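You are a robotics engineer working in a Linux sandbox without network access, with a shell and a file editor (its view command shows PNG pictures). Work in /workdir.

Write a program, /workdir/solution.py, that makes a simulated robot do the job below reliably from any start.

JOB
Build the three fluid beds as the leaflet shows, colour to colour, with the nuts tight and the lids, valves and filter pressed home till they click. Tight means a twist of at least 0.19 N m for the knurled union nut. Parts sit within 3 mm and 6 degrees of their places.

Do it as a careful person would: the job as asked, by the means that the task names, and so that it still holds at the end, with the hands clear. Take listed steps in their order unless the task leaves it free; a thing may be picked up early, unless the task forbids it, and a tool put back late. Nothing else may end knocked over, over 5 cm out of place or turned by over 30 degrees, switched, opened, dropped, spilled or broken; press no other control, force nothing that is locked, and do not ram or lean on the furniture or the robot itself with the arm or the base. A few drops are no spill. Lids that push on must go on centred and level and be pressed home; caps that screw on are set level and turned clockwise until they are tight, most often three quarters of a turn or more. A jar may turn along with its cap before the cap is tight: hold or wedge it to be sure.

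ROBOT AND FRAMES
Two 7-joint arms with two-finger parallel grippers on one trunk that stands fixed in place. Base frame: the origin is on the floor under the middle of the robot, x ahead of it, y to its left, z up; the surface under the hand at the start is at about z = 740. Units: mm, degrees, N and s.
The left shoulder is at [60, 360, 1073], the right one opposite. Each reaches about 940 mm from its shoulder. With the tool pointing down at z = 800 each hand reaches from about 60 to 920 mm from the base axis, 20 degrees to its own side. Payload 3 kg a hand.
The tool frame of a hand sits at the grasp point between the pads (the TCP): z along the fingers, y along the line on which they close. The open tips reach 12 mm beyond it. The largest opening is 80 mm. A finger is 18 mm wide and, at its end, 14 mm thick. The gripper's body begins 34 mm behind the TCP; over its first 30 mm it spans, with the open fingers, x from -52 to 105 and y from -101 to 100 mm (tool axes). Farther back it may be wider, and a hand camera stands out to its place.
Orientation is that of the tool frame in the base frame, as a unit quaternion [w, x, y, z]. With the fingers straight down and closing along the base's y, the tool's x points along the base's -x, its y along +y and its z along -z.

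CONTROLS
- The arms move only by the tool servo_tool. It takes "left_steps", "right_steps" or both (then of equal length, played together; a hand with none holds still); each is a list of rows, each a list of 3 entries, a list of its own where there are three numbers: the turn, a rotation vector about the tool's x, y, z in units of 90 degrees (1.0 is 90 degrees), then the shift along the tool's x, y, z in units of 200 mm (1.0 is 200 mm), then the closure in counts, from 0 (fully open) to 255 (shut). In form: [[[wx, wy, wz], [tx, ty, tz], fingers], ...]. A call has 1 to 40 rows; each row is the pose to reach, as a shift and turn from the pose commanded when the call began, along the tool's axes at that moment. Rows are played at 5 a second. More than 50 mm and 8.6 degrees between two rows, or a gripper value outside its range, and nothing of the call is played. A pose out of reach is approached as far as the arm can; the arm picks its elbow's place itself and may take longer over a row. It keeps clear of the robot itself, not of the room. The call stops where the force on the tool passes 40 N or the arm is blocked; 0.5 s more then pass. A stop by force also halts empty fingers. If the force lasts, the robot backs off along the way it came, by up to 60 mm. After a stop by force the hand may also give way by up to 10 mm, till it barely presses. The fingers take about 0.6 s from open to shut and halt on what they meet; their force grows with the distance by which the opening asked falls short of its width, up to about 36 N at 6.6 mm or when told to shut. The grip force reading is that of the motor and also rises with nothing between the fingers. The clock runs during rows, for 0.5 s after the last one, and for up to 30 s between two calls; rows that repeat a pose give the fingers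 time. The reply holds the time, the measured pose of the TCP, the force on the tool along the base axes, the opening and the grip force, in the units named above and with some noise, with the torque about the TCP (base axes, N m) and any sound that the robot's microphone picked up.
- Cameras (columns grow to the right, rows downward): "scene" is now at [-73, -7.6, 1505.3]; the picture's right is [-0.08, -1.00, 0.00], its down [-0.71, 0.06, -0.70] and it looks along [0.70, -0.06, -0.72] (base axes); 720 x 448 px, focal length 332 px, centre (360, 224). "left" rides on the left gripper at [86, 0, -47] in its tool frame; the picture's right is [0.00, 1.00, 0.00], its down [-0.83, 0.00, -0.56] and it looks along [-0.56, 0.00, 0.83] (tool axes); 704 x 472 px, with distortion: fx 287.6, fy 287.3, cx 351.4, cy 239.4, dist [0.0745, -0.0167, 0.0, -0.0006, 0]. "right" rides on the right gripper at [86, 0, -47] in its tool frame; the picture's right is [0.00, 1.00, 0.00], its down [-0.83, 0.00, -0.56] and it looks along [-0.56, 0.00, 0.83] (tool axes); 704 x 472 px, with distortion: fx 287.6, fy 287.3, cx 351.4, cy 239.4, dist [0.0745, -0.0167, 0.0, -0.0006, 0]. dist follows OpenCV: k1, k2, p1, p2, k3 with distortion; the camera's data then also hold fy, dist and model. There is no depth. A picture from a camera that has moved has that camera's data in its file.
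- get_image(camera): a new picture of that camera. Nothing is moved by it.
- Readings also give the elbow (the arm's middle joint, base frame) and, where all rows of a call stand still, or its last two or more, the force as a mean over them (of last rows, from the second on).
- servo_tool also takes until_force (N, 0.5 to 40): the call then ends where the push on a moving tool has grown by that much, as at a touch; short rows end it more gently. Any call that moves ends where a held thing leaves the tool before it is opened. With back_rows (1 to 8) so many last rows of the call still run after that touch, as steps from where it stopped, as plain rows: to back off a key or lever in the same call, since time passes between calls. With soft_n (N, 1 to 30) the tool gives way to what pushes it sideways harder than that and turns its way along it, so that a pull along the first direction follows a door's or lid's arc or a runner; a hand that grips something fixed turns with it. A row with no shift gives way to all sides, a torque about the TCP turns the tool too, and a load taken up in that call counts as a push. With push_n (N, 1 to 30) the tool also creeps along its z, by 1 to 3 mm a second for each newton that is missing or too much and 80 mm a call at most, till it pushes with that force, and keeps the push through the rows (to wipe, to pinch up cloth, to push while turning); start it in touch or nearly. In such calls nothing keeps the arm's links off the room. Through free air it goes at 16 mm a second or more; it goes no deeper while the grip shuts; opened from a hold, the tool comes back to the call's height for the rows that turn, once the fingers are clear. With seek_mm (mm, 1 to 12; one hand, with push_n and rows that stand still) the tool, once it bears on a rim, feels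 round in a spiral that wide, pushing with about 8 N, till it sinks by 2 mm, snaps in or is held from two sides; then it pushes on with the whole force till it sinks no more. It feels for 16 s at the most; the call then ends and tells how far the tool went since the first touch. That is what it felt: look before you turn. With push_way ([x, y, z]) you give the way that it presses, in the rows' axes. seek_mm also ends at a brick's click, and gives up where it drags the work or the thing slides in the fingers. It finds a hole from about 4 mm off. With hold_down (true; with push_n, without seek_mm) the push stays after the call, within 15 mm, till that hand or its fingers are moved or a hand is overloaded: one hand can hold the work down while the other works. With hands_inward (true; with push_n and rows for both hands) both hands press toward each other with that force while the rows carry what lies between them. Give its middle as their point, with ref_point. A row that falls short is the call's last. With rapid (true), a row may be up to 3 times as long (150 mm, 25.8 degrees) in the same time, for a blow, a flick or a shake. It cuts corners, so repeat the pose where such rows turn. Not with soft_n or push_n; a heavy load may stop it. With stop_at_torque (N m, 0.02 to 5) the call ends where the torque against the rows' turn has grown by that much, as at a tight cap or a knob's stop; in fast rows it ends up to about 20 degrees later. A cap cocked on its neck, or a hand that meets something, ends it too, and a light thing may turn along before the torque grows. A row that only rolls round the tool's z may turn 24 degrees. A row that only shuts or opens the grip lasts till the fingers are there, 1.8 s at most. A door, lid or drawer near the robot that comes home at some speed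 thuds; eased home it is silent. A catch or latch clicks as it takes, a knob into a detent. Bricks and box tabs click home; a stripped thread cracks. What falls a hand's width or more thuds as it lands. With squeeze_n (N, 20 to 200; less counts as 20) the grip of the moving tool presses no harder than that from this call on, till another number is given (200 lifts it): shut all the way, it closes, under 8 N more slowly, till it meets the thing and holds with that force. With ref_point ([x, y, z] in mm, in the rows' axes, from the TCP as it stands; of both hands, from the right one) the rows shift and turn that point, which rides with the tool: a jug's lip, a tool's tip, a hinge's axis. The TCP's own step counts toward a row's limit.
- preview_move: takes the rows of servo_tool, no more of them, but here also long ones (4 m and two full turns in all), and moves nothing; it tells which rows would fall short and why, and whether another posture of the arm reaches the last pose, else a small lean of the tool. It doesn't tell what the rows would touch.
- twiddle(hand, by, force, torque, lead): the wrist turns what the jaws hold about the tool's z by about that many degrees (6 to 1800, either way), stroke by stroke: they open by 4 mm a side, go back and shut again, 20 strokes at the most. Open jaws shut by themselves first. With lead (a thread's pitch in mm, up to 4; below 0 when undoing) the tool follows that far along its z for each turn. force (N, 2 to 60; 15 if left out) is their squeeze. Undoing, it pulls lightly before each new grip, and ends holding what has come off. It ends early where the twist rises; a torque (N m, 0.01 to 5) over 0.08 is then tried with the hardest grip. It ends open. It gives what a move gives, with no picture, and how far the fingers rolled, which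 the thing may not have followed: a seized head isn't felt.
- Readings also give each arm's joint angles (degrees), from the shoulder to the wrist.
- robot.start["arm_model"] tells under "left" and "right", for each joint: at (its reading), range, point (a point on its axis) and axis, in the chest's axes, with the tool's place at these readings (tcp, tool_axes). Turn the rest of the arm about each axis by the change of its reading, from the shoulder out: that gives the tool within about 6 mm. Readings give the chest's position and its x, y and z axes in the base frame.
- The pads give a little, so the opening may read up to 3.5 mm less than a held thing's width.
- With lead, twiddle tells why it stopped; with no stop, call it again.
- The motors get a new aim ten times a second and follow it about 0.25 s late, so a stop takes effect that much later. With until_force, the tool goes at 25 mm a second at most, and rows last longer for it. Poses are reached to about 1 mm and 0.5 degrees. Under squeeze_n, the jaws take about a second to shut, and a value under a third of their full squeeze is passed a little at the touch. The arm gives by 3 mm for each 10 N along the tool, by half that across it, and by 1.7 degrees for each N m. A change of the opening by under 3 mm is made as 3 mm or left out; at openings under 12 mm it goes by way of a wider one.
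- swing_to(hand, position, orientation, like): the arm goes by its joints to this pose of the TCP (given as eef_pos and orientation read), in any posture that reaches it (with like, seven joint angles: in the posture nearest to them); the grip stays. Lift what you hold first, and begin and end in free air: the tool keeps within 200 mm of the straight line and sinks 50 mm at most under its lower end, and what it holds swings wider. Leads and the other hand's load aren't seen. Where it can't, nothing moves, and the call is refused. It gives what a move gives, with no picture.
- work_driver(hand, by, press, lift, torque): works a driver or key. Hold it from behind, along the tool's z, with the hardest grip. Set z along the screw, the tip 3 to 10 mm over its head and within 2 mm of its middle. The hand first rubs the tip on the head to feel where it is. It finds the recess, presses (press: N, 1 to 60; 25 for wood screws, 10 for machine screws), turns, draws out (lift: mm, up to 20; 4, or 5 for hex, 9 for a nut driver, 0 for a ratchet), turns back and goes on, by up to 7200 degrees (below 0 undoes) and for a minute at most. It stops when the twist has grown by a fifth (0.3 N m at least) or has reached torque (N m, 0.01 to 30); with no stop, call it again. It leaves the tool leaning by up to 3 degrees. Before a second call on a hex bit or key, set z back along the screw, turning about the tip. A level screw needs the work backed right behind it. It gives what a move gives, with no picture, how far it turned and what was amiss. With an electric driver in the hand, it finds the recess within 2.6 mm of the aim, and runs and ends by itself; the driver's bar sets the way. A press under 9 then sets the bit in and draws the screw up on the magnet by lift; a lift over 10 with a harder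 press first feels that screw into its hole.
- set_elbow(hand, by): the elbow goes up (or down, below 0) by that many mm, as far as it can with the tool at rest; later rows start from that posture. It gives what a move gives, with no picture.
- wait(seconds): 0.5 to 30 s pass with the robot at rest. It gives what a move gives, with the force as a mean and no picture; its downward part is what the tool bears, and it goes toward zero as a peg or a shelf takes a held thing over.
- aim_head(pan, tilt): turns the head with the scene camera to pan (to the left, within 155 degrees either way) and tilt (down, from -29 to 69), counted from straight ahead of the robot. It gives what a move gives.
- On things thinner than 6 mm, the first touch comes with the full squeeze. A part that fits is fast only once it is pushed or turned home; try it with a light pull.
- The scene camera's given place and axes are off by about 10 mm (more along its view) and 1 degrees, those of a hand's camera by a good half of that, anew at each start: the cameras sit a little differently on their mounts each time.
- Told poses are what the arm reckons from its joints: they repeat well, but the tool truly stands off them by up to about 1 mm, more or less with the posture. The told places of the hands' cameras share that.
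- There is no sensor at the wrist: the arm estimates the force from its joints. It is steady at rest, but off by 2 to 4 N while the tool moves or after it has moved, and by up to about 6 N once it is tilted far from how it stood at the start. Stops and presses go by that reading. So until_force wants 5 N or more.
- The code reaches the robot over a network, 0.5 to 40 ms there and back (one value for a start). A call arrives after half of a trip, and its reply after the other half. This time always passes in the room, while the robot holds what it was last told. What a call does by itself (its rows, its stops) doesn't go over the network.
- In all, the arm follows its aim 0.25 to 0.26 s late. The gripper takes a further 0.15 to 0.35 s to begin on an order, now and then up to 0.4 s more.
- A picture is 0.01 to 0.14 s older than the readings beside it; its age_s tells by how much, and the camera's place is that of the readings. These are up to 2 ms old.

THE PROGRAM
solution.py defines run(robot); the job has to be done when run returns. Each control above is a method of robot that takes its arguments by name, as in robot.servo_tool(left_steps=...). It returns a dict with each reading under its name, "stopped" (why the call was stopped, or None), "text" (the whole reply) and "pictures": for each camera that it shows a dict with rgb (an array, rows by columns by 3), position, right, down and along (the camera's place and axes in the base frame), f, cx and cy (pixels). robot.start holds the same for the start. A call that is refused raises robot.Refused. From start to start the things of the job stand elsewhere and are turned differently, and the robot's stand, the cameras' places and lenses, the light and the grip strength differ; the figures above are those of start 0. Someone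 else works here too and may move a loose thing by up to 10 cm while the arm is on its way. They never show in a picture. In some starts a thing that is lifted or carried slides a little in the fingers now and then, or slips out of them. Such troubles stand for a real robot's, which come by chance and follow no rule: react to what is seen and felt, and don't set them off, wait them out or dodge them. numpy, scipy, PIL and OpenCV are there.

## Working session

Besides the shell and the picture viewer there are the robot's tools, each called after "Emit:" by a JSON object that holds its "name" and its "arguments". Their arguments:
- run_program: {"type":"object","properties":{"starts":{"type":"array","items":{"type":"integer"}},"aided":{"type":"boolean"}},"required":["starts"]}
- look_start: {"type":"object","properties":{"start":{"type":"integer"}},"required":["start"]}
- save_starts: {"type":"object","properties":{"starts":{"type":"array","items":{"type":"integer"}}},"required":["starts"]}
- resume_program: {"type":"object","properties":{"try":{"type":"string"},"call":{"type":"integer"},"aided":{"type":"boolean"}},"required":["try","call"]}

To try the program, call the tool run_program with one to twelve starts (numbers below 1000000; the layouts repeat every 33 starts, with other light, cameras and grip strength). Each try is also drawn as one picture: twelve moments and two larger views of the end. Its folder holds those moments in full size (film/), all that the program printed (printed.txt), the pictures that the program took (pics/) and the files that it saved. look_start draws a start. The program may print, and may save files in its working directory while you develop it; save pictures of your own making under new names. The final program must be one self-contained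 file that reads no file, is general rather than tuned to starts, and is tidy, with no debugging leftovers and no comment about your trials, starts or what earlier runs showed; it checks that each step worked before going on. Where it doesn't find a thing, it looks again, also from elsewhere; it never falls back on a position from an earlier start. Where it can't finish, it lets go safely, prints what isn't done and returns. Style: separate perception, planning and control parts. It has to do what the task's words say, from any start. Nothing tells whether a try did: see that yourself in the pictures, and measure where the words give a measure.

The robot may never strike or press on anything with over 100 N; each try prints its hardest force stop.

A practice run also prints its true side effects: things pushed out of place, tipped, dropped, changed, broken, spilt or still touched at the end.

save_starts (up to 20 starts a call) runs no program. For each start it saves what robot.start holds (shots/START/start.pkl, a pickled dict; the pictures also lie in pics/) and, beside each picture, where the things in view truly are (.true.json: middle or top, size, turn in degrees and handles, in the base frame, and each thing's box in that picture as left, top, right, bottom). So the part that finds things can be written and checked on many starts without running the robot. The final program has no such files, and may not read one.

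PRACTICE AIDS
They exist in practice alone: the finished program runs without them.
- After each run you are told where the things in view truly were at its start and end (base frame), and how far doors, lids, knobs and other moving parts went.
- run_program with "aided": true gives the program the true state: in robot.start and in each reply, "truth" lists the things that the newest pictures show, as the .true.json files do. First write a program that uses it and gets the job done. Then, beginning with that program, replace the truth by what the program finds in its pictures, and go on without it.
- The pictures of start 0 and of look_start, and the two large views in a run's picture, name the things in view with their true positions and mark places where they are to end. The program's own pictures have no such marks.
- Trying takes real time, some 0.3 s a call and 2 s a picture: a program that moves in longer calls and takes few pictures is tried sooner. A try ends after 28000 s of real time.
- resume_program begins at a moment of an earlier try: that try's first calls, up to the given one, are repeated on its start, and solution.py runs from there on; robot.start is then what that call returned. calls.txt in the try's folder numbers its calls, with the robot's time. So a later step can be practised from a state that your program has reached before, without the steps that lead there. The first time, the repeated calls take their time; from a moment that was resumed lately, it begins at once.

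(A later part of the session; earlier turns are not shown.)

```bash
cd /workdir; sed -n 1,400p dev/src/g_plan.py
```

```text
# ======================================================================================
# Planning: clearance, grasps, free spots and routes
# ======================================================================================

HAND_BODY = np.vstack(
    [grid_points([-18, 0, 18], np.linspace(-102, 102, 21), [-34, -58, -83, -108]),
     grid_points([-52, -42, -32], [-16, 0, 16], [-45, -62, -80]),
     grid_points([-25, 0, 25], [-90, -68], [-115, -155])]
    + [grid_points([x], [-13, 0, 13], [z]) for x, z in
       [(35, -85), (55, -75), (73, -61), (85, -55), (97, -49), (103, -58), (109, -68), (90, -82)]]
    + [circle(np.array([0, 0, z]), radius, 12)[0] for z, radius in [(-110, 45), (-150, 50), (-200, 65), (-250, 65)]])

# The fingertips' height over the foot of a standing part, and where along a lying part they may take it.
TIP_HEIGHT = {"disc": 5.5, "ring": 4.5, "tube": 40.0, "nut": 12.0, "lid": 8.0, "valve": 25.0, "filter": 30.0}
STATIONS = {"valve": (12, 16, 8, -3, -7), "filter": (4, -4, 12, -12, 17, -20)}
# The soft ring stays round only when it is held by its wall: the opening then, and its middle's offset.
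WALL_GRIP, WALL_OFFSET = 7.0, 18.5
# Distances from the shoulder: beyond the first, few grasps are left to choose from, and beyond the second none.
FAR, OUT_OF_REACH = 880.0, 970.0
# The opening at which the fingertips push a part along.
FORK_OPENING = 8

# Leans of the hand: to stand a valve or the filter up, to get at an awkward part, to tip one over.
RAISING_LEAN, AWKWARD_LEANS, TIPPING_LEANS = -47.0, (0, 10, -15, 20, 30, -30, 42, -47), (-50, -45, 40, 45)

# How far from level a part may be put down and still fall back into place.
SLANT_LIMIT = {"disc": 55, "ring": 55, "tube": 15, "nut": 42, "lid": 42, "valve": 40, "filter": 40}

# A fitted tube keeps the palm off its nut, so the pads' corners take the nut from the side, just short of its axis.
PAD_CORNER, NUT_GRIP_HEIGHT = np.array([-9.0, 0.8, 12.0]), 28.0
# Pads that slip far on a tight nut are wedged off it, so its last turn is made in short, gentle strokes.
SHORT_STROKE, LAST_TURN = 13.0, 60.0

# Heights of the TCP: clear of the work, ready to begin, and parked out of the other arm's way.
CLEAR_HEIGHT, READY_HEIGHT, PARKED_HEIGHT = 970.0, 1060.0, 1330.0
# The room left under a carried part, in case it slides down in the fingers.
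SLIDE_ROOM = 22.0
# The most that a joint can turn from one waypoint to the next.
WRIST_PACE = 25.0
# How far the middle of the forearm stays from things on the table, and from the wall.
WRIST_ROOM, WALL_ROOM = 85.0, 158.0


@lru_cache(maxsize=200)
def hand_points(opening):
    depths, *outline = np.array(FINGER_SECTIONS, float)[::-1].T
    fingers = []
    for z, side in product((12, 7, 2, -5, -14, -24), (1, -1)):
        half, inner, outer = (np.interp(z, depths, values) for values in outline)
        across = side * (opening / 2 + np.linspace(inner, outer, 4))
        fingers.append(grid_points(np.linspace(-half, half, 5), across, [z]))
    return np.vstack(fingers + [HAND_BODY])


def hand_at(position, rotation, opening):
    return hand_points(round(opening)) @ rotation.T + position


def swept(points, way, step=10.0):
    """Points all along their way."""
    shares = np.linspace(0, 1, int(np.linalg.norm(way) / step) + 2)
    return (points + shares[:, None, None] * way).reshape(-1, 3)


def clearance(points, solids, enough=20.0):
    for solid in solids:
        if not isinstance(solid, Body) or ((points - solid.centre) ** 2).sum(1).min() < (40 + enough) ** 2:
            enough = min(enough, float(solid.distance(points).min()))
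    return enough


def view_pose(target, distance, yaw, lean):
    rotation = tool_rotation(yaw, lean)
    return target - rotation @ (CAMERA_PLACE + distance * CAMERA_SIGHT), rotation


def centred(held):
    """How a part sits in the tool's frame once the pads have closed on it."""
    axis = held.axis if abs(held.axis[1]) > 0.7 else unit(held.axis * [1, 0, 1])
    x, y, z = held.centre
    return replace(held, centre=np.array([x, np.sign(y) * WALL_OFFSET * (held.kind == "ring"), z]), axis=axis)


def by_cost(grasps, like):
    """Grasps from best to worst, in favour of those turned like the given rotation."""
    return sorted(grasps, key=lambda g: g.cost - (0 if like is None else np.trace(like.T @ g.rotation) > 2.97))


def lean_for(held, elevation):
    """The lean of the hand that brings a held part's axis nearest to this elevation, and what is left."""
    leans = np.radians(np.arange(-50, 50.1, 0.25))
    heights = -held.axis[0] * np.sin(leans) - held.axis[2] * np.cos(leans)
    misses = np.abs(np.degrees(np.arcsin(np.clip(heights, -1, 1))) - elevation)
    best = np.argmin(misses + 10 * np.abs(leans))
    return float(np.degrees(leans[best])), float(misses[best])


def holding_pose(held, centre, yaw, elevation=90.0):
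    """The tool's pose that puts a held part's middle at `centre`."""
    rotation = tool_rotation(yaw, lean_for(held, elevation)[0])
    return centre - rotation @ held.centre, rotation


def fitting_pose(held, seat, frame, yaw):
    """The tool's pose when it has brought a held part as far into its seat as it can."""
    position, rotation = holding_pose(held, frame.to_base(seat.centre), yaw)
    return at_height(position, max(position[2], frame.origin[2] + RELEASE_HEIGHT.get(seat.kind, 0))), rotation


def resting_pose(held, spot, yaw, elevation):
    """The tool's pose that puts a held part on this spot of the table, or as near it as the fingers allow."""
    part = held.carried(*holding_pose(held, spot, yaw, elevation)).resting_on(spot[2])
    position, rotation = holding_pose(held, part.centre, yaw, elevation)
    return position + max(spot[2] + 1 - hand_at(position, rotation, 70)[:, 2].min(), 0) * UP, rotation


def likeliest_offset(misses, yaw):
    """Where to try next for a seat that was missed at these offsets. The camera errs most along its sight."""
    offsets = grid_points(np.arange(-5, 5.1, 0.25), np.arange(-3, 3.1, 0.25), [0])
    chance = 1 / (1 + (offsets[:, 0] / 2) ** 2 + offsets[:, 1] ** 2) ** 2
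    offsets = offsets @ turn(UP, yaw).T
    for miss in misses:
        chance *= 1 - 0.8 * np.exp(-(np.linalg.norm(offsets - miss * [1, 1, 0], axis=1) / 1.05) ** 4)
    return offsets[chance.argmax()]


def resting_elevations(part):
    """How a part may be put down: righted, by way of its side if it is overturned, or failing that as it lies."""
    lying = LYING_SLOPE.get(part.kind, 0.0)
    if part.kind in STATIONS:
        return [lying]
    if part.tilt > 135:
        return [lying, -90.0]
    return [90.0, lying] if part.kind == "tube" and part.tilt > 20 else [90.0]


def grip_lines(part):
    """Ways to take a part: yaw, place of the fingertips, width between the pads, room needed, drawback."""
    for yaw in np.arange(0, 360, 15) + (heading(part.axis) if part.tilt > 5 else 0):
        skew = abs(direction(yaw + 90) @ part.axis)
        if abs(part.axis[2]) > 0.8 or part.kind == "ring":
            along = (TIP_HEIGHT[part.kind] if part.axis[2] > 0 else 3) - part.layers[-1][1]
            tips = part.centre + along * part.axis * np.sign(part.axis[2])
            width = part.girth(along, 99) if part.axis[2] > 0 else 2 * part.radius
            if skew < 0.1 and part.kind == "ring":
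                for offset in (WALL_OFFSET, -WALL_OFFSET):
                    yield yaw, tips + offset * direction(yaw + 90), WALL_GRIP, WALL_GRIP, 0.0
            elif skew < 0.1:
                yield yaw, tips, width, width, 0.0
            elif skew < 0.35 and part.kind != "ring":
                yield yaw, tips, width, width + 30 * skew, 10 * skew
        elif skew < 0.52:
            for rank, station in enumerate(STATIONS.get(part.kind, (0, 15) if part.kind == "tube" else (0,))):
                width = part.girth(station - 8, station + 8)
                for depth, drawback in ((min(width / 2 - 1.8, 11), 0), (3.5, 2)):
                    yield (yaw, part.centre + station * part.axis - depth * UP, width, width + 20 * skew,
                           drawback + 0.6 * rank + 10 * skew)
        elif skew > 0.95 and part.kind in STATIONS:
            length = part.layers[-1][1] - part.layers[0][0]
            for shift in (0, 2, -2, 4, -4, 6, -6):
                yield (yaw, at_height(part.centre + shift * direction(yaw), part.foot + 2), length, length + 2,
                       2.5 + 0.3 * abs(shift) + 60 * (1 - skew))


def far_grip_lines(part, outward):
    """More ways to take a flat part that lies far out: a little short of its middle, or off to one side."""
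    if part.kind in ("disc", "lid", "nut") and abs(part.axis[2]) > 0.99:
        tips, width = at_height(part.centre, part.foot + TIP_HEIGHT[part.kind]), 2 * part.radius
        for yaw, short, aside in product(range(-40, 41, 5), (0, 5), (0, -6, 6)):
            place = tips - short * direction(outward + yaw) + aside * direction(outward + yaw + 90)
            for flip in (0, 180):
                yield outward + yaw + flip, place, width, width + 2 * abs(aside), 0.6 + 0.3 * (short + abs(aside))


@dataclass
class Grasp:
    side: str
    position: np.ndarray
    rotation: np.ndarray
    width: float
    opening: float
    held: Body
    cost: float


@dataclass
class Strokes:
    """How a hand turns a nut: from the first yaw to the last, again and again."""
    side: str
    axis_point: np.ndarray
    lean: float
    first: float
    last: float
    shortfall: float = 4.0
    squeeze: float = 200.0

    @property
    def middle(self):
        return (self.first + self.last) / 2

    def next(self, turn_left):
        """The stroke for a nut that has this far to go."""
        span = self.first - self.last
        if turn_left > LAST_TURN + SHORT_STROKE:
            return replace(self, last=self.first - min(turn_left - LAST_TURN, span))
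        half = min(SHORT_STROKE, span - 3) / 2
        return replace(self, first=self.middle + half, last=self.middle - half, shortfall=1.5, squeeze=29.0)

    def pose(self, yaw):
        rotation = tool_rotation(yaw, self.lean)
        return self.axis_point - self.shortfall * direction(yaw) - rotation @ PAD_CORNER, rotation

    def arc(self, start, end, shift=np.zeros(3), sink=0.0):
        shares = np.linspace(0, 1, int(np.ceil(abs(end - start) / 6)) + 1)[1:]
        poses = [self.pose(start + (end - start) * share) for share in shares]
        return [(position + shift - sink * share * UP, rotation) for (position, rotation), share in zip(poses, shares)]


@dataclass
class Planner:
    bench: Bench
    reaches: dict
    shunned: list = field(default_factory=list)

    def supposing(self, loose, fitted=None):
        """A planner for the bench with other parts on it."""
        bench = copy(self.bench)
        bench.loose, bench.fitted = loose, bench.fitted if fitted is None else fitted
        return replace(self, bench=bench)

    def solids_round(self, side, place):
        """All solids but those that are stacked at this place."""
        return [solid for solid in self.bench.solids(side)
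                if not (isinstance(solid, Body) and flat_distance(solid.centre, place) < 9)]

    def shun(self, side, position, rotation):
        """Keeps later plans away from a pose that the arm didn't get to."""
        self.shunned.append((side, position, rotation))

    def within_reach(self, side, position, rotation, spare=0.0):
        reach = self.reaches[side]
        to_wall = self.bench.wall.beyond(reach.wrist(position, rotation)) - reach.FOREARM_RADIUS - reach.FOREARM_BULGE
        return reach.allows(position, rotation, spare) and reach.sign * position[1] > -330 and to_wall > 32 + spare

    def comfortable(self, side, position, rotation, spare=0.0):
        """Whether the arm can hold a pose with its joints off their stops and its wrist off all things."""
        reach, manifold = self.reaches[side], self.bench.manifold(side)
        if not self.within_reach(side, position, rotation) or any(
                arm == side and flat_distance(position, place) < 25 and np.trace(rotation.T @ turned) > 2.9
                for arm, place, turned in self.shunned):
            return False
        wrist, slant = reach.wrist(position, rotation), np.hypot(*rotation[:2, 2])
        tall = [body for body in manifold.bodies + self.bench.loose if body.top > manifold.table + 45]
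        room = min(clearance(wrist[None], tall, 250), wrist[2] - manifold.table - 10) - WRIST_ROOM
        if room < 0 or (slant < 0.44 and room > reach.FOREARM_BULGE * slant + 3 * spare):
            return room > 0
        joints, margin = reach.posture(position, rotation)
        return margin > 8 + spare and clearance(reach.forearm(joints), tall, 250) > WRIST_ROOM + 3 * spare

    def is_burdened(self, part):
        """Whether another loose part lies on this one."""
        higher = [other for other in self.bench.loose if other.centre[2] > part.centre[2]]
        return clearance(part.rim_points() + 8 * UP, higher) < -1

    def grasps(self, part, side, leans, spare, drawbacks=99.0):
        """The grasps by one arm that keep clear of all else."""
        reach, table, found = self.reaches[side], self.bench.manifold(side).table, []
        solids, away = self.bench.solids(side, but=part), part.centre - reach.shoulder
        lines = list(grip_lines(part)) if np.linalg.norm(away) < OUT_OF_REACH else []
        if lines and np.linalg.norm(away) > FAR:
            lines += far_grip_lines(part, heading(away))
        for (yaw, tips, width, span, drawback), lean in product(lines, leans):
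            rotation, edge = tool_rotation(yaw, lean), 9 * np.clip(lean / 40, -1, 1)
            position = tips - rotation @ [edge, 0, 12] - 3 * UP * (lean != 0 and part.tilt < 20)
            position[2] += max(table + 1.5 - (position + rotation @ [9 * np.sign(lean), 0, 12])[2], 0)
            if drawback > drawbacks or not self.within_reach(side, position, rotation):
                continue
            held = centred(part.held_by(position, rotation))
            for gap in (min(6, 40 - span / 2), 3):
                points = hand_at(position, rotation, span + 2 * gap)
                free = clearance(points, solids, 6.0)
                if (free > 1.3 + spare and points[-len(HAND_BODY):, 2].min() > table + 6
                        and part.distance(points, hollow=part.kind == "ring").min() > 1
                        and clearance(swept(points[:-len(HAND_BODY)], 25 * UP), solids, 2.0) > 1):
                    cost = (drawback + 0.05 * abs(lean) + 0.01 * abs(reach.roll(position, yaw) + 20)
                            + 0.1 * max(reach.stretch(position, rotation) - 690, 0)
                            - 0.7 * free - 0.3 * gap - 0.004 * reach.sign * position[1])
                    found.append(Grasp(side, position, rotation, width, span + 2 * gap, held, cost))
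        return found

    def fitting_yaw(self, held, seat, side):
        """The yaw at which a hand can bring a held part into its seat, or None."""
        frame = self.bench.frames[side]
        solids = self.solids_round(side, frame.to_base(seat.centre))
        for room, yaw in product((8, 3), (0, -20, 20, -45, 45, -70, -90)):
            yaw = frame.yaw + self.reaches[side].sign * yaw
            position, rotation = fitting_pose(held, seat, frame, yaw)
            if (clearance(hand_at(position, rotation, 2 * held.radius + 12), solids) > room
                    and self.comfortable(side, position, rotation)):
                return yaw
        return None

    def fitting_grasp(self, part, seat, sides, like=None, spare=0.0):
        """A grasp from which the part can go straight into its seat, or None."""
        lean = 0.0 if part.tilt < 20 else RAISING_LEAN
        if lean and part.kind not in STATIONS:
            return None
        grasps = [grasp for side in sides for grasp in self.grasps(part, side, [lean], spare, drawbacks=0.5)]
        for grasp in by_cost(grasps, like):
            if (lean_for(grasp.held, 90)[1] < 1
                    and self.comfortable(grasp.side, grasp.position, grasp.rotation, spare + 6 * (like is None))
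                    and self.fitting_yaw(grasp.held, seat, grasp.side) is not None):
                return grasp
        return None

    def moving_grasp(self, part, sides, like=None, spare=0.0, righting=False):
        """Any grasp from which the part can be put down again, or None."""
        for elevation in resting_elevations(part)[:1 if righting else None]:
            leans = TIPPING_LEANS if abs(90 - part.tilt - elevation) > 50 else AWKWARD_LEANS
            grasps = [grasp for side in sides for grasp in self.grasps(part, side, leans, spare)]
            for limit, grasp in product((12, SLANT_LIMIT[part.kind]), by_cost(grasps, like)):
                if (lean_for(grasp.held, elevation)[1] < limit - 1
                        and self.comfortable(grasp.side, grasp.position, grasp.rotation, spare)):
                    return grasp
        return None

    def escapes(self, part):
        """Ways in which a part can slide to where a hand can take it, the best first."""
        solids, yaw = self.bench.solids(but=part), self.bench.manifold().frame.yaw
        points = part.rim_points() + 4 * UP
        squeeze, ways = min(clearance(points, solids), 0) - 1.5, []
        for azimuth, length in product(range(0, 360, 15), (25, 45, 70, 100, 135)):
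            way = length * direction(yaw + azimuth)
            around = circle(part.centre + way, part.radius + 24, 16)[0]
            if clearance(swept(points, way), solids) > squeeze:
                cramped = np.mean(np.min([solid.distance(around) for solid in solids], 0) < 1)
                ways.append((600 * cramped + length, way))
        without = self.supposing([other for other in self.bench.loose if other is not part])
        for _, way in sorted(ways, key=lambda option: option[0])[:40]:
            moved = replace(part, centre=part.centre + way)
            if without.moving_grasp(moved.resting_on(self.bench.floor_at(moved.centre)), self.reaches, spare=1):
                yield way

    def shove(self, part):
        """How the fingertips can push a part along: the side, the tool's first pose and its way; or None."""
        solids = self.bench.solids(but=part)
        for way in self.escapes(part):
            behind = at_height(part.centre, part.foot + 3) - (part.extent(-unit(way)) + 3) * unit(way)
            sides = sorted(self.reaches, key=lambda side: -self.reaches[side].sign * behind[1])
            for lean, spin, side in product((0, 20, -20, 40, -40), (0, 180, 90, -90), sides):
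                rotation = tool_rotation(heading(way) + spin, lean)
                tips = hand_at(np.zeros(3), rotation, FORK_OPENING)[:-len(HAND_BODY)]
                tips = tips[tips[:, 2] < tips[:, 2].min() + part.top - part.foot]
                position = behind - (tips @ unit(way)).max() * unit(way) - tips[:, 2].min() * UP
                hand = hand_at(position, rotation, FORK_OPENING)
                if (hand[-len(HAND_BODY):, 2].min() > part.foot + 6
                        and all(self.within_reach(side, position + share * way, rotation) for share in (0, 1))
                        and clearance(swept(hand, 30 * UP), solids + [part], 2.0) > 1.3
                        and clearance(swept(hand, way), solids, 2.0) > 1.3
                        and all(self.comfortable(side, position + share * way, rotation) for share in (0, 1))):
                    return side, position, rotation, way
        return None

    def free_spots(self, side):
        """Places on the table with room all round, away from the work; first those before the manifold."""
        bench = self.bench
        near = bench.frames[side].to_base([-190, 130 * self.reaches[side].sign, 0])
        spots = Map(bench.low, bench.high, 20.0).points.reshape(-1, 3) + bench.manifold(side).table * UP
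        room = np.min([solid.distance(spots + 5 * UP) for solid in bench.solids(side)], 0)
        edge = bench.clutter.to_edge[bench.clutter.patch.index(spots)]
        cost = np.linalg.norm(spots - near, axis=1) - 3 * np.minimum(room, 80)
        good = (room > 45) & (edge > 90) & (bench.manifold().plate.beyond(spots) > 100)
        return spots[good][np.argsort(cost[good])]

    def resting_place(self, held, elevation, side):
        """The spot and yaw at which a hand can put a part down so that it is easy to take up again for fitting."""
        bench, solids, steps = self.bench, self.bench.solids(side), list(HEIGHTS)
        seat = next(seat for seat in bench.open_seats() if seat.name == held.name)
        later = self.supposing([part for part in bench.loose if steps.index(part.kind) >= steps.index(held.kind)],
                               [body for body in bench.seats if steps.index(body.kind) <= steps.index(held.kind)])
        offset = heading(holding_pose(held, UP, 0, elevation)[1] @ held.axis) if elevation < 45 else 0
        for spot, course in product(self.free_spots(side)[:150], (0, -30, 30, -60, -90)):
            yaw = course * self.reaches[side].sign - offset
            pose = resting_pose(held, spot, yaw, elevation)
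            if not self.within_reach(side, *pose, 25) or clearance(hand_at(*pose, 70), solids) < 8:
                continue
            part = held.carried(*pose).resting_on(spot[2])
            if self.comfortable(side, *pose) and (
                    later.fitting_grasp(part, seat, self.reaches, spare=4) if elevation > 45 or held.kind in STATIONS
                    else self.moving_grasp(part, self.reaches, spare=4, righting=True)):
                return spot, yaw
        raise Trouble(f"there is no free place for the {held}")

    def blocker(self, part):
        """The loose part that is most in the way of taking this one, or None."""
        grasp = self.supposing([]).moving_grasp(part, self.reaches)
        if grasp is None:
            return None
        points = np.vstack([hand_at(grasp.position, grasp.rotation, grasp.opening), part.rim_points() + 8 * UP])
        return self.nearest_loose(points, but=part)
```

```bash
cd /workdir; sed -n 36,66p dev/src/a_head.py; cat dev/t_flip.py; sed -n 1,121p dev/src/b_view.py | grep -v '^$'; cat runs/040_start135/pics/1140_left.json | tr -d ' \n'; echo; cat dev/load.py | head -40
```

```text
RACK_X, RACK_Y, RACK_HEIGHT = (-26.5, 26.5), (-103.0, 103.0), 18.0
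RACK_HOLE_Y = (77.5, 27.5, -22.5, -77.5)

# Every part is a stack of hollow cylinders along its axis, which points up when it is fitted:
# (from, to, inner radius, outer radius, colour). "own" stands for the colour of its bed.
SHAPES = {
    "disc": [(-5, 5, 0, 22.3, "cream")],
    "ring": [(-4, 4, 17.2, 22.4, "black")],
    "tube": [(-31, -27.5, 17, 22.4, "white"), (-27.5, -9, 17, 20.05, "white"),
             (-9, 17.5, 17, 20.05, "own"), (17.5, 31, 17, 20.05, "white")],
    "nut": [(-9.5, 6, 25.8, 29.5, "grey"), (6, 9.5, 20.7, 29.5, "grey")],
    "lid": [(-7.5, 3.5, 20.3, 23.5, "own"), (3.5, 7.5, 0, 23.5, "own")],
    "valve": [(-17.7, -8.7, 0, 4.1, "brass"), (-8.7, 2.6, 0, 7.2, "brass"),
              (2.6, 6, 0, 2.5, "brass"), (6, 18, 0, 8.6, "red")],
    "filter": [(-27.7, -18, 0, 5.8, "blue"), (-18, -10, 0, 12.8, "blue"), (-10, 8, 0, 12.2, "white"),
               (8, 14.8, 0, 12.8, "blue"), (14.8, 27.7, 0, 3.2, "blue")],
    "socket": [(-SOCKET_HEIGHT, 0, 22.9, 25.6, "grey")],
}
BEVELS = {"disc": 1.2, "ring": 1.3, "tube": 0.6, "nut": 0.6, "lid": 1.1, "valve": 0.6}
KEY_COLOUR = {"disc": "cream", "ring": "black", "tube": "own", "nut": "grey", "lid": "own",
              "valve": "red", "filter": "blue"}
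STUB_LENGTH = 9.3
LYING_SLOPE = {"valve": 6.5, "tube": -2.4}

# The leaflet's steps in their order. For each part, the height of its middle over the plate when it
# is home, and when it first meets the mouth that takes it.
HEIGHTS = {"disc": (8.0, 28.4), "ring": (17.0, 27.4), "tube": (52.0, 54.4), "nut": (23.7, 92.5),
           "lid": (79.5, 90.5), "valve": (9.3, 17.7), "filter": (18.8, 27.7)}
NUT_PITCH, NUT_TRAVEL = 3.0, 9.0
# The hand can't follow these parts all the way: it lets them go with its TCP at this height over the plate.
RELEASE_HEIGHT = {"disc": 36.2, "ring": 36.2, "nut": 52.0}
from load import *
S=source(); res={}
for run in sys.argv[1:]:
    prev=None
    for r in shots(S,run,'take'):
        p=r['subject']
        if prev and prev['subject'].name==p.name and S.flat_distance(prev['subject'].centre,p.centre)<8 and p.kind in('nut','lid','tube') and abs(p.axis[2])>.95:
            V=[prev['view'],r['view']]; t=true_of(r,p)
            sc=[S.Manifold(r['frame'],r['fitted'])]+[b for b in r['loose'] if 5<S.flat_distance(b.centre,p.centre)<110]
            a=[S.refine(V[:k],p,sc)[1] for k in(1,2)]; b=[S.refine(V[:k],S.replace(p,axis=-p.axis),sc)[1] for k in(1,2)]
            res.setdefault((p.kind,round(p.tilt/180),t and round(t['tilt']/180)),[]).append((a[0],a[0]-b[0],a[1],a[1]-b[1])); prev=None
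        else: prev=r
for k,v in res.items(): print(k,len(v),'min',np.min(v,0),'median',np.median(v,0))
# ======================================================================================
# Perception: pictures
# ======================================================================================
# A hand camera's place in the tool frame, and a line of sight that is well clear of the fingers.
CAMERA_PLACE, CAMERA_SIGHT = np.array([86.0, 0.0, -47.0]), direction(180, 67)
# Outline of a finger in the tool frame: (z, half width, inner side, outer side) from its pad.
FINGER_SECTIONS = [(12, 9, 0, 14), (-5, 9, 0, 15), (-24, 10.5, 13, 26), (-34, 10.5, 13, 26)]
class View:
    """One picture with its camera. `mount` corrects the told camera pose, in the camera's axes."""
    def __init__(self, picture, mount=np.zeros(6), tool=None):
        self.rgb = np.ascontiguousarray(picture["rgb"])
        self.focal = np.array([picture["f"], picture.get("fy", picture["f"])], float)
        self.middle = np.array([picture["cx"], picture["cy"]], float)
        self.dist = np.array(picture.get("dist", np.zeros(5)), float)
        self.told_place = np.array(picture["position"], float)
        self.told_axes = np.column_stack([picture[k] for k in ("right", "down", "along")])
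        self.tool = tool
        self.cache = {}
        self.remount(mount)
    def remount(self, mount):
        self.place = self.told_place + self.told_axes @ mount[:3]
        self.axes = self.told_axes @ Rotation.from_rotvec(mount[3:]).as_matrix()
        self.clear = np.zeros(self.rgb.shape[:2], np.uint8)
        self.clear[4:-4, 4:-4] = 1
        if self.tool is not None:
            self._mask_fingers(*self.tool)
    def _mask_fingers(self, tcp, rotation, width):
        for side in (1, -1):
            sections = [[[x * (half + 1.5), side * (width / 2 + y), z + 1.5 * (z > 0)]
                         for x in (1, -1) for y in (inner - 2.5, outer + 2)]
                        for z, half, inner, outer in FINGER_SECTIONS]
            for lower, upper in zip(sections, sections[1:]):
                corners = self.project(np.array(lower + upper) @ rotation.T + tcp)
                cv2.fillConvexPoly(self.clear, cv2.convexHull(corners.astype(np.int32)), 0)
    def project(self, points):
        local = (np.asarray(points, float) - self.place) @ self.axes
        depth = np.maximum(local[..., 2], 1.0)
        x, y = local[..., 0] / depth, local[..., 1] / depth
        k1, k2, p1, p2, k3 = self.dist
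        r2 = np.minimum(x * x + y * y, 3.0)
        gain = 1 + r2 * (k1 + r2 * (k2 + r2 * k3))
        x, y = np.clip(x, -9, 9), np.clip(y, -9, 9)
        bent = np.stack([x * gain + 2 * p1 * x * y + p2 * (r2 + 2 * x * x),
                         y * gain + p1 * (r2 + 2 * y * y) + 2 * p2 * x * y], -1)
        return bent * self.focal + self.middle
    def ground(self, pixels, z):
        """Where the rays through these pixels meet the level z."""
        bent = ((np.asarray(pixels, float) - self.middle) / self.focal).reshape(-1, 1, 2)
        flat = cv2.undistortPoints(bent, np.eye(3), self.dist).reshape(-1, 2)
        rays = np.column_stack([flat, np.ones(len(flat))]) @ self.axes.T
        return self.place + rays * ((z - self.place[2]) / np.minimum(rays[:, 2:], -1e-3))
    def lookup(self, image, pixels):
        """Nearest-pixel values of an image of this view's size."""
        column = np.clip(np.rint(pixels[..., 0]).astype(int), 0, image.shape[1] - 1)
        row = np.clip(np.rint(pixels[..., 1]).astype(int), 0, image.shape[0] - 1)
        return image[row, column]
    def sees(self, points):
        return self.lookup(self.clear, self.project(points)) > 0
    def normals(self, points, tangents):
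        pixels = self.project(points)
        along = unit(self.project(points + 0.1 * tangents) - pixels)
        return pixels, np.stack([along[..., 1], -along[..., 0]], -1)
    def find_edges(self, points, tangents, reach):
        """Looks across each outline point for the picture's edge.
        Gives its offset in pixels, the change of the point's own offset for each mm that it
        moves, and how clear the edge is, from 0 (there is none) to 1.
        """
        pixels, normals = self.normals(points, tangents)
        steps = np.arange(-reach - 2, reach + 2.01, 0.5)
        probe = (pixels[:, None] + normals[:, None] * steps[:, None]).astype(np.float32)
        profile = cv2.remap(tone(self), probe[..., 0], probe[..., 1], cv2.INTER_CUBIC,
                            borderMode=cv2.BORDER_REPLICATE)
        profile /= profile.mean(1, keepdims=True)
        slope = 2 * np.linalg.norm(gaussian_filter1d(profile, 1.4, axis=1, order=1), axis=2)[:, 3:-3]
        steps = steps[4:-4]
        before, here, after = slope[:, :-2], slope[:, 1:-1], slope[:, 2:]
        merit = here * (here >= before) * (here >= after) * np.exp(-0.5 * (steps / reach) ** 2)
        best = np.arange(len(points)), merit.argmax(1)
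        curve = np.minimum(before[best] - 2 * here[best] + after[best], -1e-9)
        offset = steps[best[1]] + np.clip(0.25 * (before[best] - after[best]) / curve, -0.5, 0.5)
        gain = np.stack([((self.project(points + 0.1 * e) - pixels) * normals).sum(1) * 10
                         for e in np.eye(3)], 1)
        return offset, gain, np.minimum(merit[best] / 0.2, 1) * (merit[best] > 0.025) * self.lookup(self.clear, pixels)
@lru_cache(maxsize=8)
def tone(view):
    """The picture with its blacks raised, so that ratios in it aren't ruled by grain."""
    level = max(float(np.median(view.rgb[::8, ::8].max(-1))), 40.0)
    return view.rgb.astype(np.float32) + np.float32(0.25 * level)
def robust_step(rows, offsets, scale, prior_weight, prior_offset):
    """One least-squares step that ignores stray edges and leans on a prior."""
    step = np.zeros(rows.shape[1])
    for width in (3 * scale, 2 * scale, scale, scale):
        weights = 1 / (1 + ((offsets - rows @ step) / width) ** 2) ** 2
        step = np.linalg.solve(rows.T @ (rows * weights[:, None]) + np.diag(prior_weight),
                               rows.T @ (offsets * weights) + prior_weight * prior_offset)
    return step
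def circle(centre, radius, count):
    angles = np.linspace(0, 2 * np.pi, count, endpoint=False)
    outward = np.column_stack([np.cos(angles), np.sin(angles), np.zeros(count)])
    return centre + radius * outward, np.cross(UP, outward)
{"position":[421.7,133.8,937.6],"right":[0.8666,0.499,-0.0014],"down":[0.4834,-0.8389,0.2501],"along":[0.1236,-0.2175,-0.9683],"f":287.6,"cx":351.4,"cy":239.4,"fy":287.3,"dist":[0.0745,-0.0167,0.0,-0.0006,0],"model":"radial","age_s":0.077}
import pickle, glob, sys, time, numpy as np, cv2
np.set_printoptions(precision=2,suppress=True,linewidth=170)
def source(skip=('zz',)):
    g={'__name__':'sol'}
    import types; m=types.ModuleType('sol'); sys.modules['sol']=m
    for f in open('/workdir/dev/order.txt').read().split():
        exec(compile(open(f'/workdir/dev/src/{f}.py').read(),f'/workdir/dev/src/{f}.py','exec'),m.__dict__)
    return m
def rec(n):
    return pickle.load(open(glob.glob(f'/workdir/runs/01[2-4]_start{n}/rec.pkl')[0],'rb'))
def views(S,R):
    cal={r['side']:r for r in R if r['tag']=='calib'}
    V=[S.View(r['pic'],cal[r['side']]['mount'],r['tool']) for r in R if r['tag'] in('cal','survey')]
    fr=S.Frame((cal['left']['frame'][0]+cal['right']['frame'][0])/2,(cal['left']['frame'][1]+cal['right']['frame'][1])/2)
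    T={}
    for r in R:
        for t in r.get('truth') or []: T[(t['name'],tuple(np.round(np.array(t['centre'])/4)))]=t
    return V,fr,list(T.values())
def crop(S,v,bodies,at=None,half=45,out=300,screens=()):
    at=bodies[0].centre if at is None else at
    c=v.project(at); r=half*288/np.linalg.norm(at-v.place)*1.1; k=out/2/r
    A=np.array([[k,0,out/2-k*c[0]],[0,k,out/2-k*c[1]]]); im=cv2.warpAffine(v.rgb,A,(out,out),flags=cv2.INTER_CUBIC)
    for b in bodies:
        P=b.outline(v.place,3)[0]; P=P[S.unhidden(v,P,list(screens))] if screens else P
        for p in v.project(P)@A[:,:2].T+A[:,2]: cv2.circle(im,(int(round(p[0])),int(round(p[1]))),0,(0,255,255),-1)
    return im[::-1,::-1]
def sheet(ims,cols):
    ims=list(ims)+[ims[0]*0]*(-len(ims)%cols)
    cv2.imwrite('/tmp/m.png',np.vstack([np.hstack(ims[i:i+cols]) for i in range(0,len(ims),cols)])[...,::-1])
def rich(S,x,memo=None):
    memo={} if memo is None else memo
    if isinstance(x,dict) and '__c' in x:
        if id(x) not in memo: o=memo[id(x)]=object.__new__(getattr(S,x['__c'])); o.__dict__.update({k:rich(S,v,memo) for k,v in x.items() if k!='__c'})
        return memo[id(x)]
    if isinstance(x,dict): return {k:rich(S,v,memo) for k,v in x.items()}
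    if isinstance(x,list): return [rich(S,v,memo) for v in x]
    return x
def shots(S,pat,*tags):
    for f in sorted(glob.glob(f'/workdir/runs/{pat}/v*.pkl')):
        r=rich(S,pickle.load(open(f,'rb')))
```

```bash
cd /workdir; sed -n 40,70p dev/load.py; sed -n 30,121p dev/src/zz_debug.py | cut -c1-240; grep -l "" runs/0[23]*/log.txt | wc -l; grep -E "(take|set_aside|move) +(purple |green |orange )?(lid|nut) .* t(1[0-8][0-9]|[6-9][0-9]) " runs/0*/log.txt | cut -c1-130 | head -30
```

```text
        r=rich(S,pickle.load(open(f,'rb')))
        if tags and r['tag'] not in tags: continue
        r['pic']['rgb']=cv2.imdecode(r['pic']['rgb'],1); r['view']=S.View(r['pic'],r['mount'],r['tool']); r['file']=f[14:]
        yield r
NAME={'disc':'porous disc','ring':'sealing ring','tube':'powder tube','nut':'knurled union nut','lid':'dust lid','valve':'needle valve','filter':'air filter'}
def true_of(r,b):
    c=[t for t in r['truth'] if t['name']==NAME[b.kind]]
    return min(c,key=lambda t:np.linalg.norm(b.centre-t['centre'])) if c else None
def first_bench(S,run):
    """Bench from a run's first recorded pictures after the survey (or rebuilt from its survey)."""
    fs=sorted(glob.glob(f'/workdir/runs/{run}/ck*.pkl'),key=lambda f:int(f.split('ck')[-1][:-4]))
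    B=rich(S,pickle.load(open(fs[0],'rb')))['bench']; r=next(shots(S,run,'take'))
    B.loose,B.fitted,B.lost=r["loose"],[],[]; B.clutter.carve([]); B.wall=B.clutter.wall(B.manifold().frame); return B
def last_bench(S,run,upto=99999):
    fs=sorted(glob.glob(f'/workdir/runs/{run}/ck*.pkl'),key=lambda f:int(f.split('ck')[-1][:-4])); fs=[f for f in fs if int(f.split('ck')[-1][:-4])<=upto]
    B=rich(S,pickle.load(open(fs[-1],'rb')))['bench']; f=[f for f in sorted(glob.glob(f'/workdir/runs/{run}/v*.pkl')) if int(f[-8:-4])<=upto][-1]; r=rich(S,pickle.load(open(f,'rb')))
    B.loose,B.fitted,B.lost=r['loose'],r['fitted'],[]; B.clutter.carve([])
    start=pickle.load(open('/workdir/shots/0/start.pkl','rb')); RE={s:S.Reach(start,s) for s in('left','right')}
    return B,S.Planner(B,RE),RE
def survey_of(S,run):
    R=list(shots(S,run,'survey')); st=rich(S,pickle.load(open(sorted(glob.glob(f'/workdir/runs/{run}/ck*.pkl'))[0],'rb')))
    for r in R: r['view'].remount(st['arms'][r['side']]['mount'])
    T={(t['name'],tuple(np.round(np.array(t['centre'])/6))):t for r in R for t in r['truth'] if t['name'] in NAME.values()}
    return [r['view'] for r in R],st['bench'],list(T.values())
def _show(x): return f'{x} {x.centre} t{x.tilt:.0f} h{heading(x.axis):.0f}' if isinstance(x,Body) else str(x) if isinstance(x,(str,np.ndarray,float,int)) else ''
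def _wrap(cls,name,after=None):
    f=getattr(cls,name)
    def g(self,*a,**k):
        _L(name,*map(_show,a)); _D.depth+=1; old=_D.tag
        _D.tag=name
        if name in('inspect','take'): _D.subject=a[0]
        try:
            r=f(self,*a,**k)
            if after: after(self,r,*a)
            return r
        except Trouble as e:
            if not getattr(e,'seen',0):
                _L('TROUBLE',e); e.seen=1; _D.troubles+=1
                if _D.troubles>_MAXT: raise SystemError('too many troubles')
            raise
        finally: _D.depth-=1; _D.tag=old
    setattr(cls,name,g)
def _state(j): return dict(n=_D.n,bench=j.bench,tight=j.tight,side=j.arm.side,arms={s:{k:v for k,v in a.__dict__.items() if k!='robot'} for s,a in j.arms.items()})
def _ckpt(j,*a):
    f=j.bench.clutter.field; j.bench.clutter.field=None
    _pk.dump(_plain(_state(j)),open(f'ck{_D.n}.pkl','wb')); j.bench.clutter.field=f; _L('CKPT',len(j.bench.fitted),len(j.tight))
def _plain(x,memo=None):
    memo={} if memo is None else memo
    if isinstance(x,(Body,Frame,Block,Bench,Clutter,Map,Reach)):
        if id(x) not in memo: memo[id(x)]={'__c':type(x).__name__,**{k:_plain(v,memo) for k,v in x.__dict__.items()}}
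        return memo[id(x)]
    if isinstance(x,dict): return {k:_plain(v,memo) for k,v in x.items()}
    if isinstance(x,list): return [_plain(v,memo) for v in x]
    return x
def _rich(x,memo=None):
    memo={} if memo is None else memo
    if isinstance(x,dict) and '__c' in x:
        if id(x) not in memo: o=memo[id(x)]=object.__new__(globals()[x['__c']]); o.__dict__.update({k:_rich(v,memo) for k,v in x.items() if k!='__c'})
        return memo[id(x)]
    if isinstance(x,dict): return {k:_rich(v,memo) for k,v in x.items()}
    if isinstance(x,list): return [_rich(v,memo) for v in x]
    return x
_look=Arm.look
def _look2(self):
    v=_look(self); j=_D.job; b=j.bench
    r=_plain(dict(n=_D.n,tag=_D.tag,side=self.side,pic={**_D.pic,'rgb':cv2.imencode('.png',v.rgb)[1]},mount=self.mount,tool=v.tool,truth=_D.truth,held=j.held,subject=_D.subject,frame=b and b.frames[self.side],fitted=b and b.fitted,loose=b a
    _pk.dump(r,open(f'v{_D.n:04d}.pkl','wb')); _L('  look',_D.tag); return v
Arm.look=_look2
for _n in 'survey find_missing look_round push untangle take put_down set_aside fit insert check tighten tamp'.split():
    if hasattr(Job,_n): _wrap(Job,_n)
_wrap(Job,'persist',_ckpt)
_wrap(Job,'grip',lambda j,r,p,g:_L('held',_show(j.held),g.side,'yaw',round(tool_yaw(g.rotation)),'lean',round(np.degrees(np.arcsin(-g.rotation[2,0]))),'open',round(g.opening)))
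_wrap(Job,'line_up',lambda j,r,s:_L('lined aim',j.held.carried(*r[:2]).centre,'nominal',j.bench.frames[j.arm.side].to_base(s.centre),'depth %.1f'%r[2]))
_fh=find_held
def find_held(v,h,pose):
    r,slid=_fh(v,h,pose); _L('inhand',h,h.centre,'->',*((r.centre,'swing %.1f'%angle_between(h.axis,r.axis),'tilt %.1f'%r.carried(*pose).tilt,'SLID'*int(slid),_true(r.carried(*pose))) if r is not h else ('NONE',_true(h.carried(*pose))))); r
_wrap(Job,'inspect',lambda j,r,b:_L('seen',_show(r[0]),'rise %.1f'%r[1],_true(r[0])))
_tw=Arm.twist
def _tw2(self,arc,ax,lim):
    r=_tw(self,arc,ax,lim); _D.strokes+=1; t=''
    if _PEEK and _D.strokes%_PEEK==0:
        self.robot.get_image(camera=self.side); c=[t for t in _D.truth if t['name']==_NAME['nut'] and flat_distance(t['centre'],ax)<20]
        t=c and (c[0]['centre'],c[0]['yaw'],c[0]['tilt'])
    _L('twist %.2f'%r,t); return r
Arm.twist=_tw2
_wrap(Bench,'measure',lambda b,r,p,*a:_L('->',_show(p),_true(p)))
_route=Planner.route
def _route2(self,*a):
    t=_tm.process_time(); r=_route(self,*a)
    if r is None:
        b=self.bench; _pk.dump(_plain(dict(args=list(a),loose=b.loose,fitted=b.fitted)),open(f'noway{_D.n}.pkl','wb')); _L('NOWAY %.0f s'%(_tm.process_time()-t))
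    return r
Planner.route=_route2
_run=run; _init=Job.__init__
def _init2(self,robot): _D.job=self; _init(self,robot)
Job.__init__=_init2
def run(robot):
    _D.log=open('log.txt','w'); t0=_tm.time(); c0=_tm.process_time(); rob=_Rob(robot)
    try:
        if _RESUME:
            st=_rich(_pk.load(open(_RESUME,'rb'))); _D.n=st['n']
            def init(j,robot):
                _D.job=j; j.robot=robot; j.arms={}
                for s,d in st['arms'].items(): a=j.arms[s]=object.__new__(Arm); a.__dict__.update(d); a.robot=robot; a.joints=getattr(a,'joints',a.reach.posture(*a.pose)[0])
                j.arm=j.arms[st['side']]; j.held=None; j.bench=st['bench']; j.tight=st['tight']; j.bench.lost=getattr(j.bench,'lost',[]); j.bench.clutter.carve([]); j.bench.wall=j.bench.clutter.wall(j.bench.manifold().frame)
                j.planner=Planner(j.bench,{s:a.reach for s,a in j.arms.items()})
            Job.__init__=init; Job.survey=lambda j:None
        if _UNTIL:
            bs=Job.next_step; ks=list(HEIGHTS)
            def step(j):
                if ks.index(j.bench.open_seats()[0].kind)>ks.index(_UNTIL): raise SystemError('until')
                bs(j)
            Job.next_step=step
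        _run(rob)
    except Exception: _L(_tb.format_exc()); print(_tb.format_exc()[-500:])
    finally: print('real',round(_tm.time()-t0),'cpu',round(_tm.process_time()-c0))
68
runs/021_start4/log.txt:1249   2095    set_aside green lid [937.9 -50.6 763.6] t87 h-40
runs/021_start4/log.txt:1249   2095    set_aside green lid [937.9 -50.6 763.6] t87 h-40
runs/021_start4/log.txt:1249   2095    set_aside green lid [937.9 -50.6 763.6] t87 h-40
runs/021_start4/log.txt:1249   2095    set_aside green lid [937.9 -50.6 763.6] t87 h-40
runs/027_start1/log.txt: 782   1212   set_aside green lid [696.3 242.8 748.2] t177 h31
runs/027_start1/log.txt: 782   1212    take green lid [696.3 242.8 748.2] t177 h31 
runs/027_start10/log.txt: 633    875  set_aside green lid [692.2 -16.2 748.3] t173 h-44
runs/027_start10/log.txt: 633    875  set_aside green lid [692.2 -16.2 748.3] t173 h-44
runs/027_start10/log.txt: 633    875  set_aside green lid [692.2 -16.2 748.3] t173 h-44
runs/027_start10/log.txt: 633    875  set_aside green lid [692.2 -16.2 748.3] t173 h-44
runs/027_start9/log.txt: 448    709   set_aside nut [ 505.4 -145.9  750.8] t180 h-131
runs/027_start9/log.txt: 448    709    take nut [ 505.4 -145.9  750.8] t180 h-131 
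runs/027_start9/log.txt: 462    736   set_aside nut [437.2  -5.5 770.7] t90 h-0
runs/027_start9/log.txt: 462    736    take nut [437.2  -5.5 770.7] t90 h-0 
runs/028_start11/log.txt: 454    802    set_aside nut [618.2  10.7 779.2] t174 h67
runs/028_start11/log.txt: 454    802     take nut [618.2  10.7 779.2] t174 h67 
runs/033_start40/log.txt: 383    695    set_aside nut [249.8 276.7 769.5] t89 h159
runs/033_start40/log.txt: 383    695     take nut [249.8 276.7 769.5] t89 h159 
runs/033_start40/log.txt: 394    718    set_aside nut [249.8 276.7 769.5] t89 h159
runs/033_start40/log.txt: 394    718     take nut [249.8 276.7 769.5] t89 h159 
runs/033_start40/log.txt: 398    729    set_aside nut [249.8 276.7 769.5] t89 h159
runs/033_start40/log.txt: 398    729     take nut [249.8 276.7 769.5] t89 h159 
runs/033_start40/log.txt: 402    738    set_aside nut [249.8 276.7 769.5] t89 h159
runs/033_start40/log.txt: 402    738     take nut [249.8 276.7 769.5] t89 h159 
runs/033_start40/log.txt: 405    746    set_aside nut [240.3 366.2 770.5] t91 h-0
runs/033_start40/log.txt: 405    746     take nut [240.3 366.2 770.5] t91 h-0 
runs/033_start40/log.txt: 436    827    set_aside nut [251.  279.7 769.5] t92 h-21
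runs/033_start40/log.txt: 436    827     take nut [251.  279.7 769.5] t92 h-21 
runs/033_start40/log.txt: 438    832    set_aside nut [245.8  93.2 769.5] t100 h0
runs/033_start40/log.txt: 438    832     take nut [245.8  93.2 769.5] t100 h0 
```

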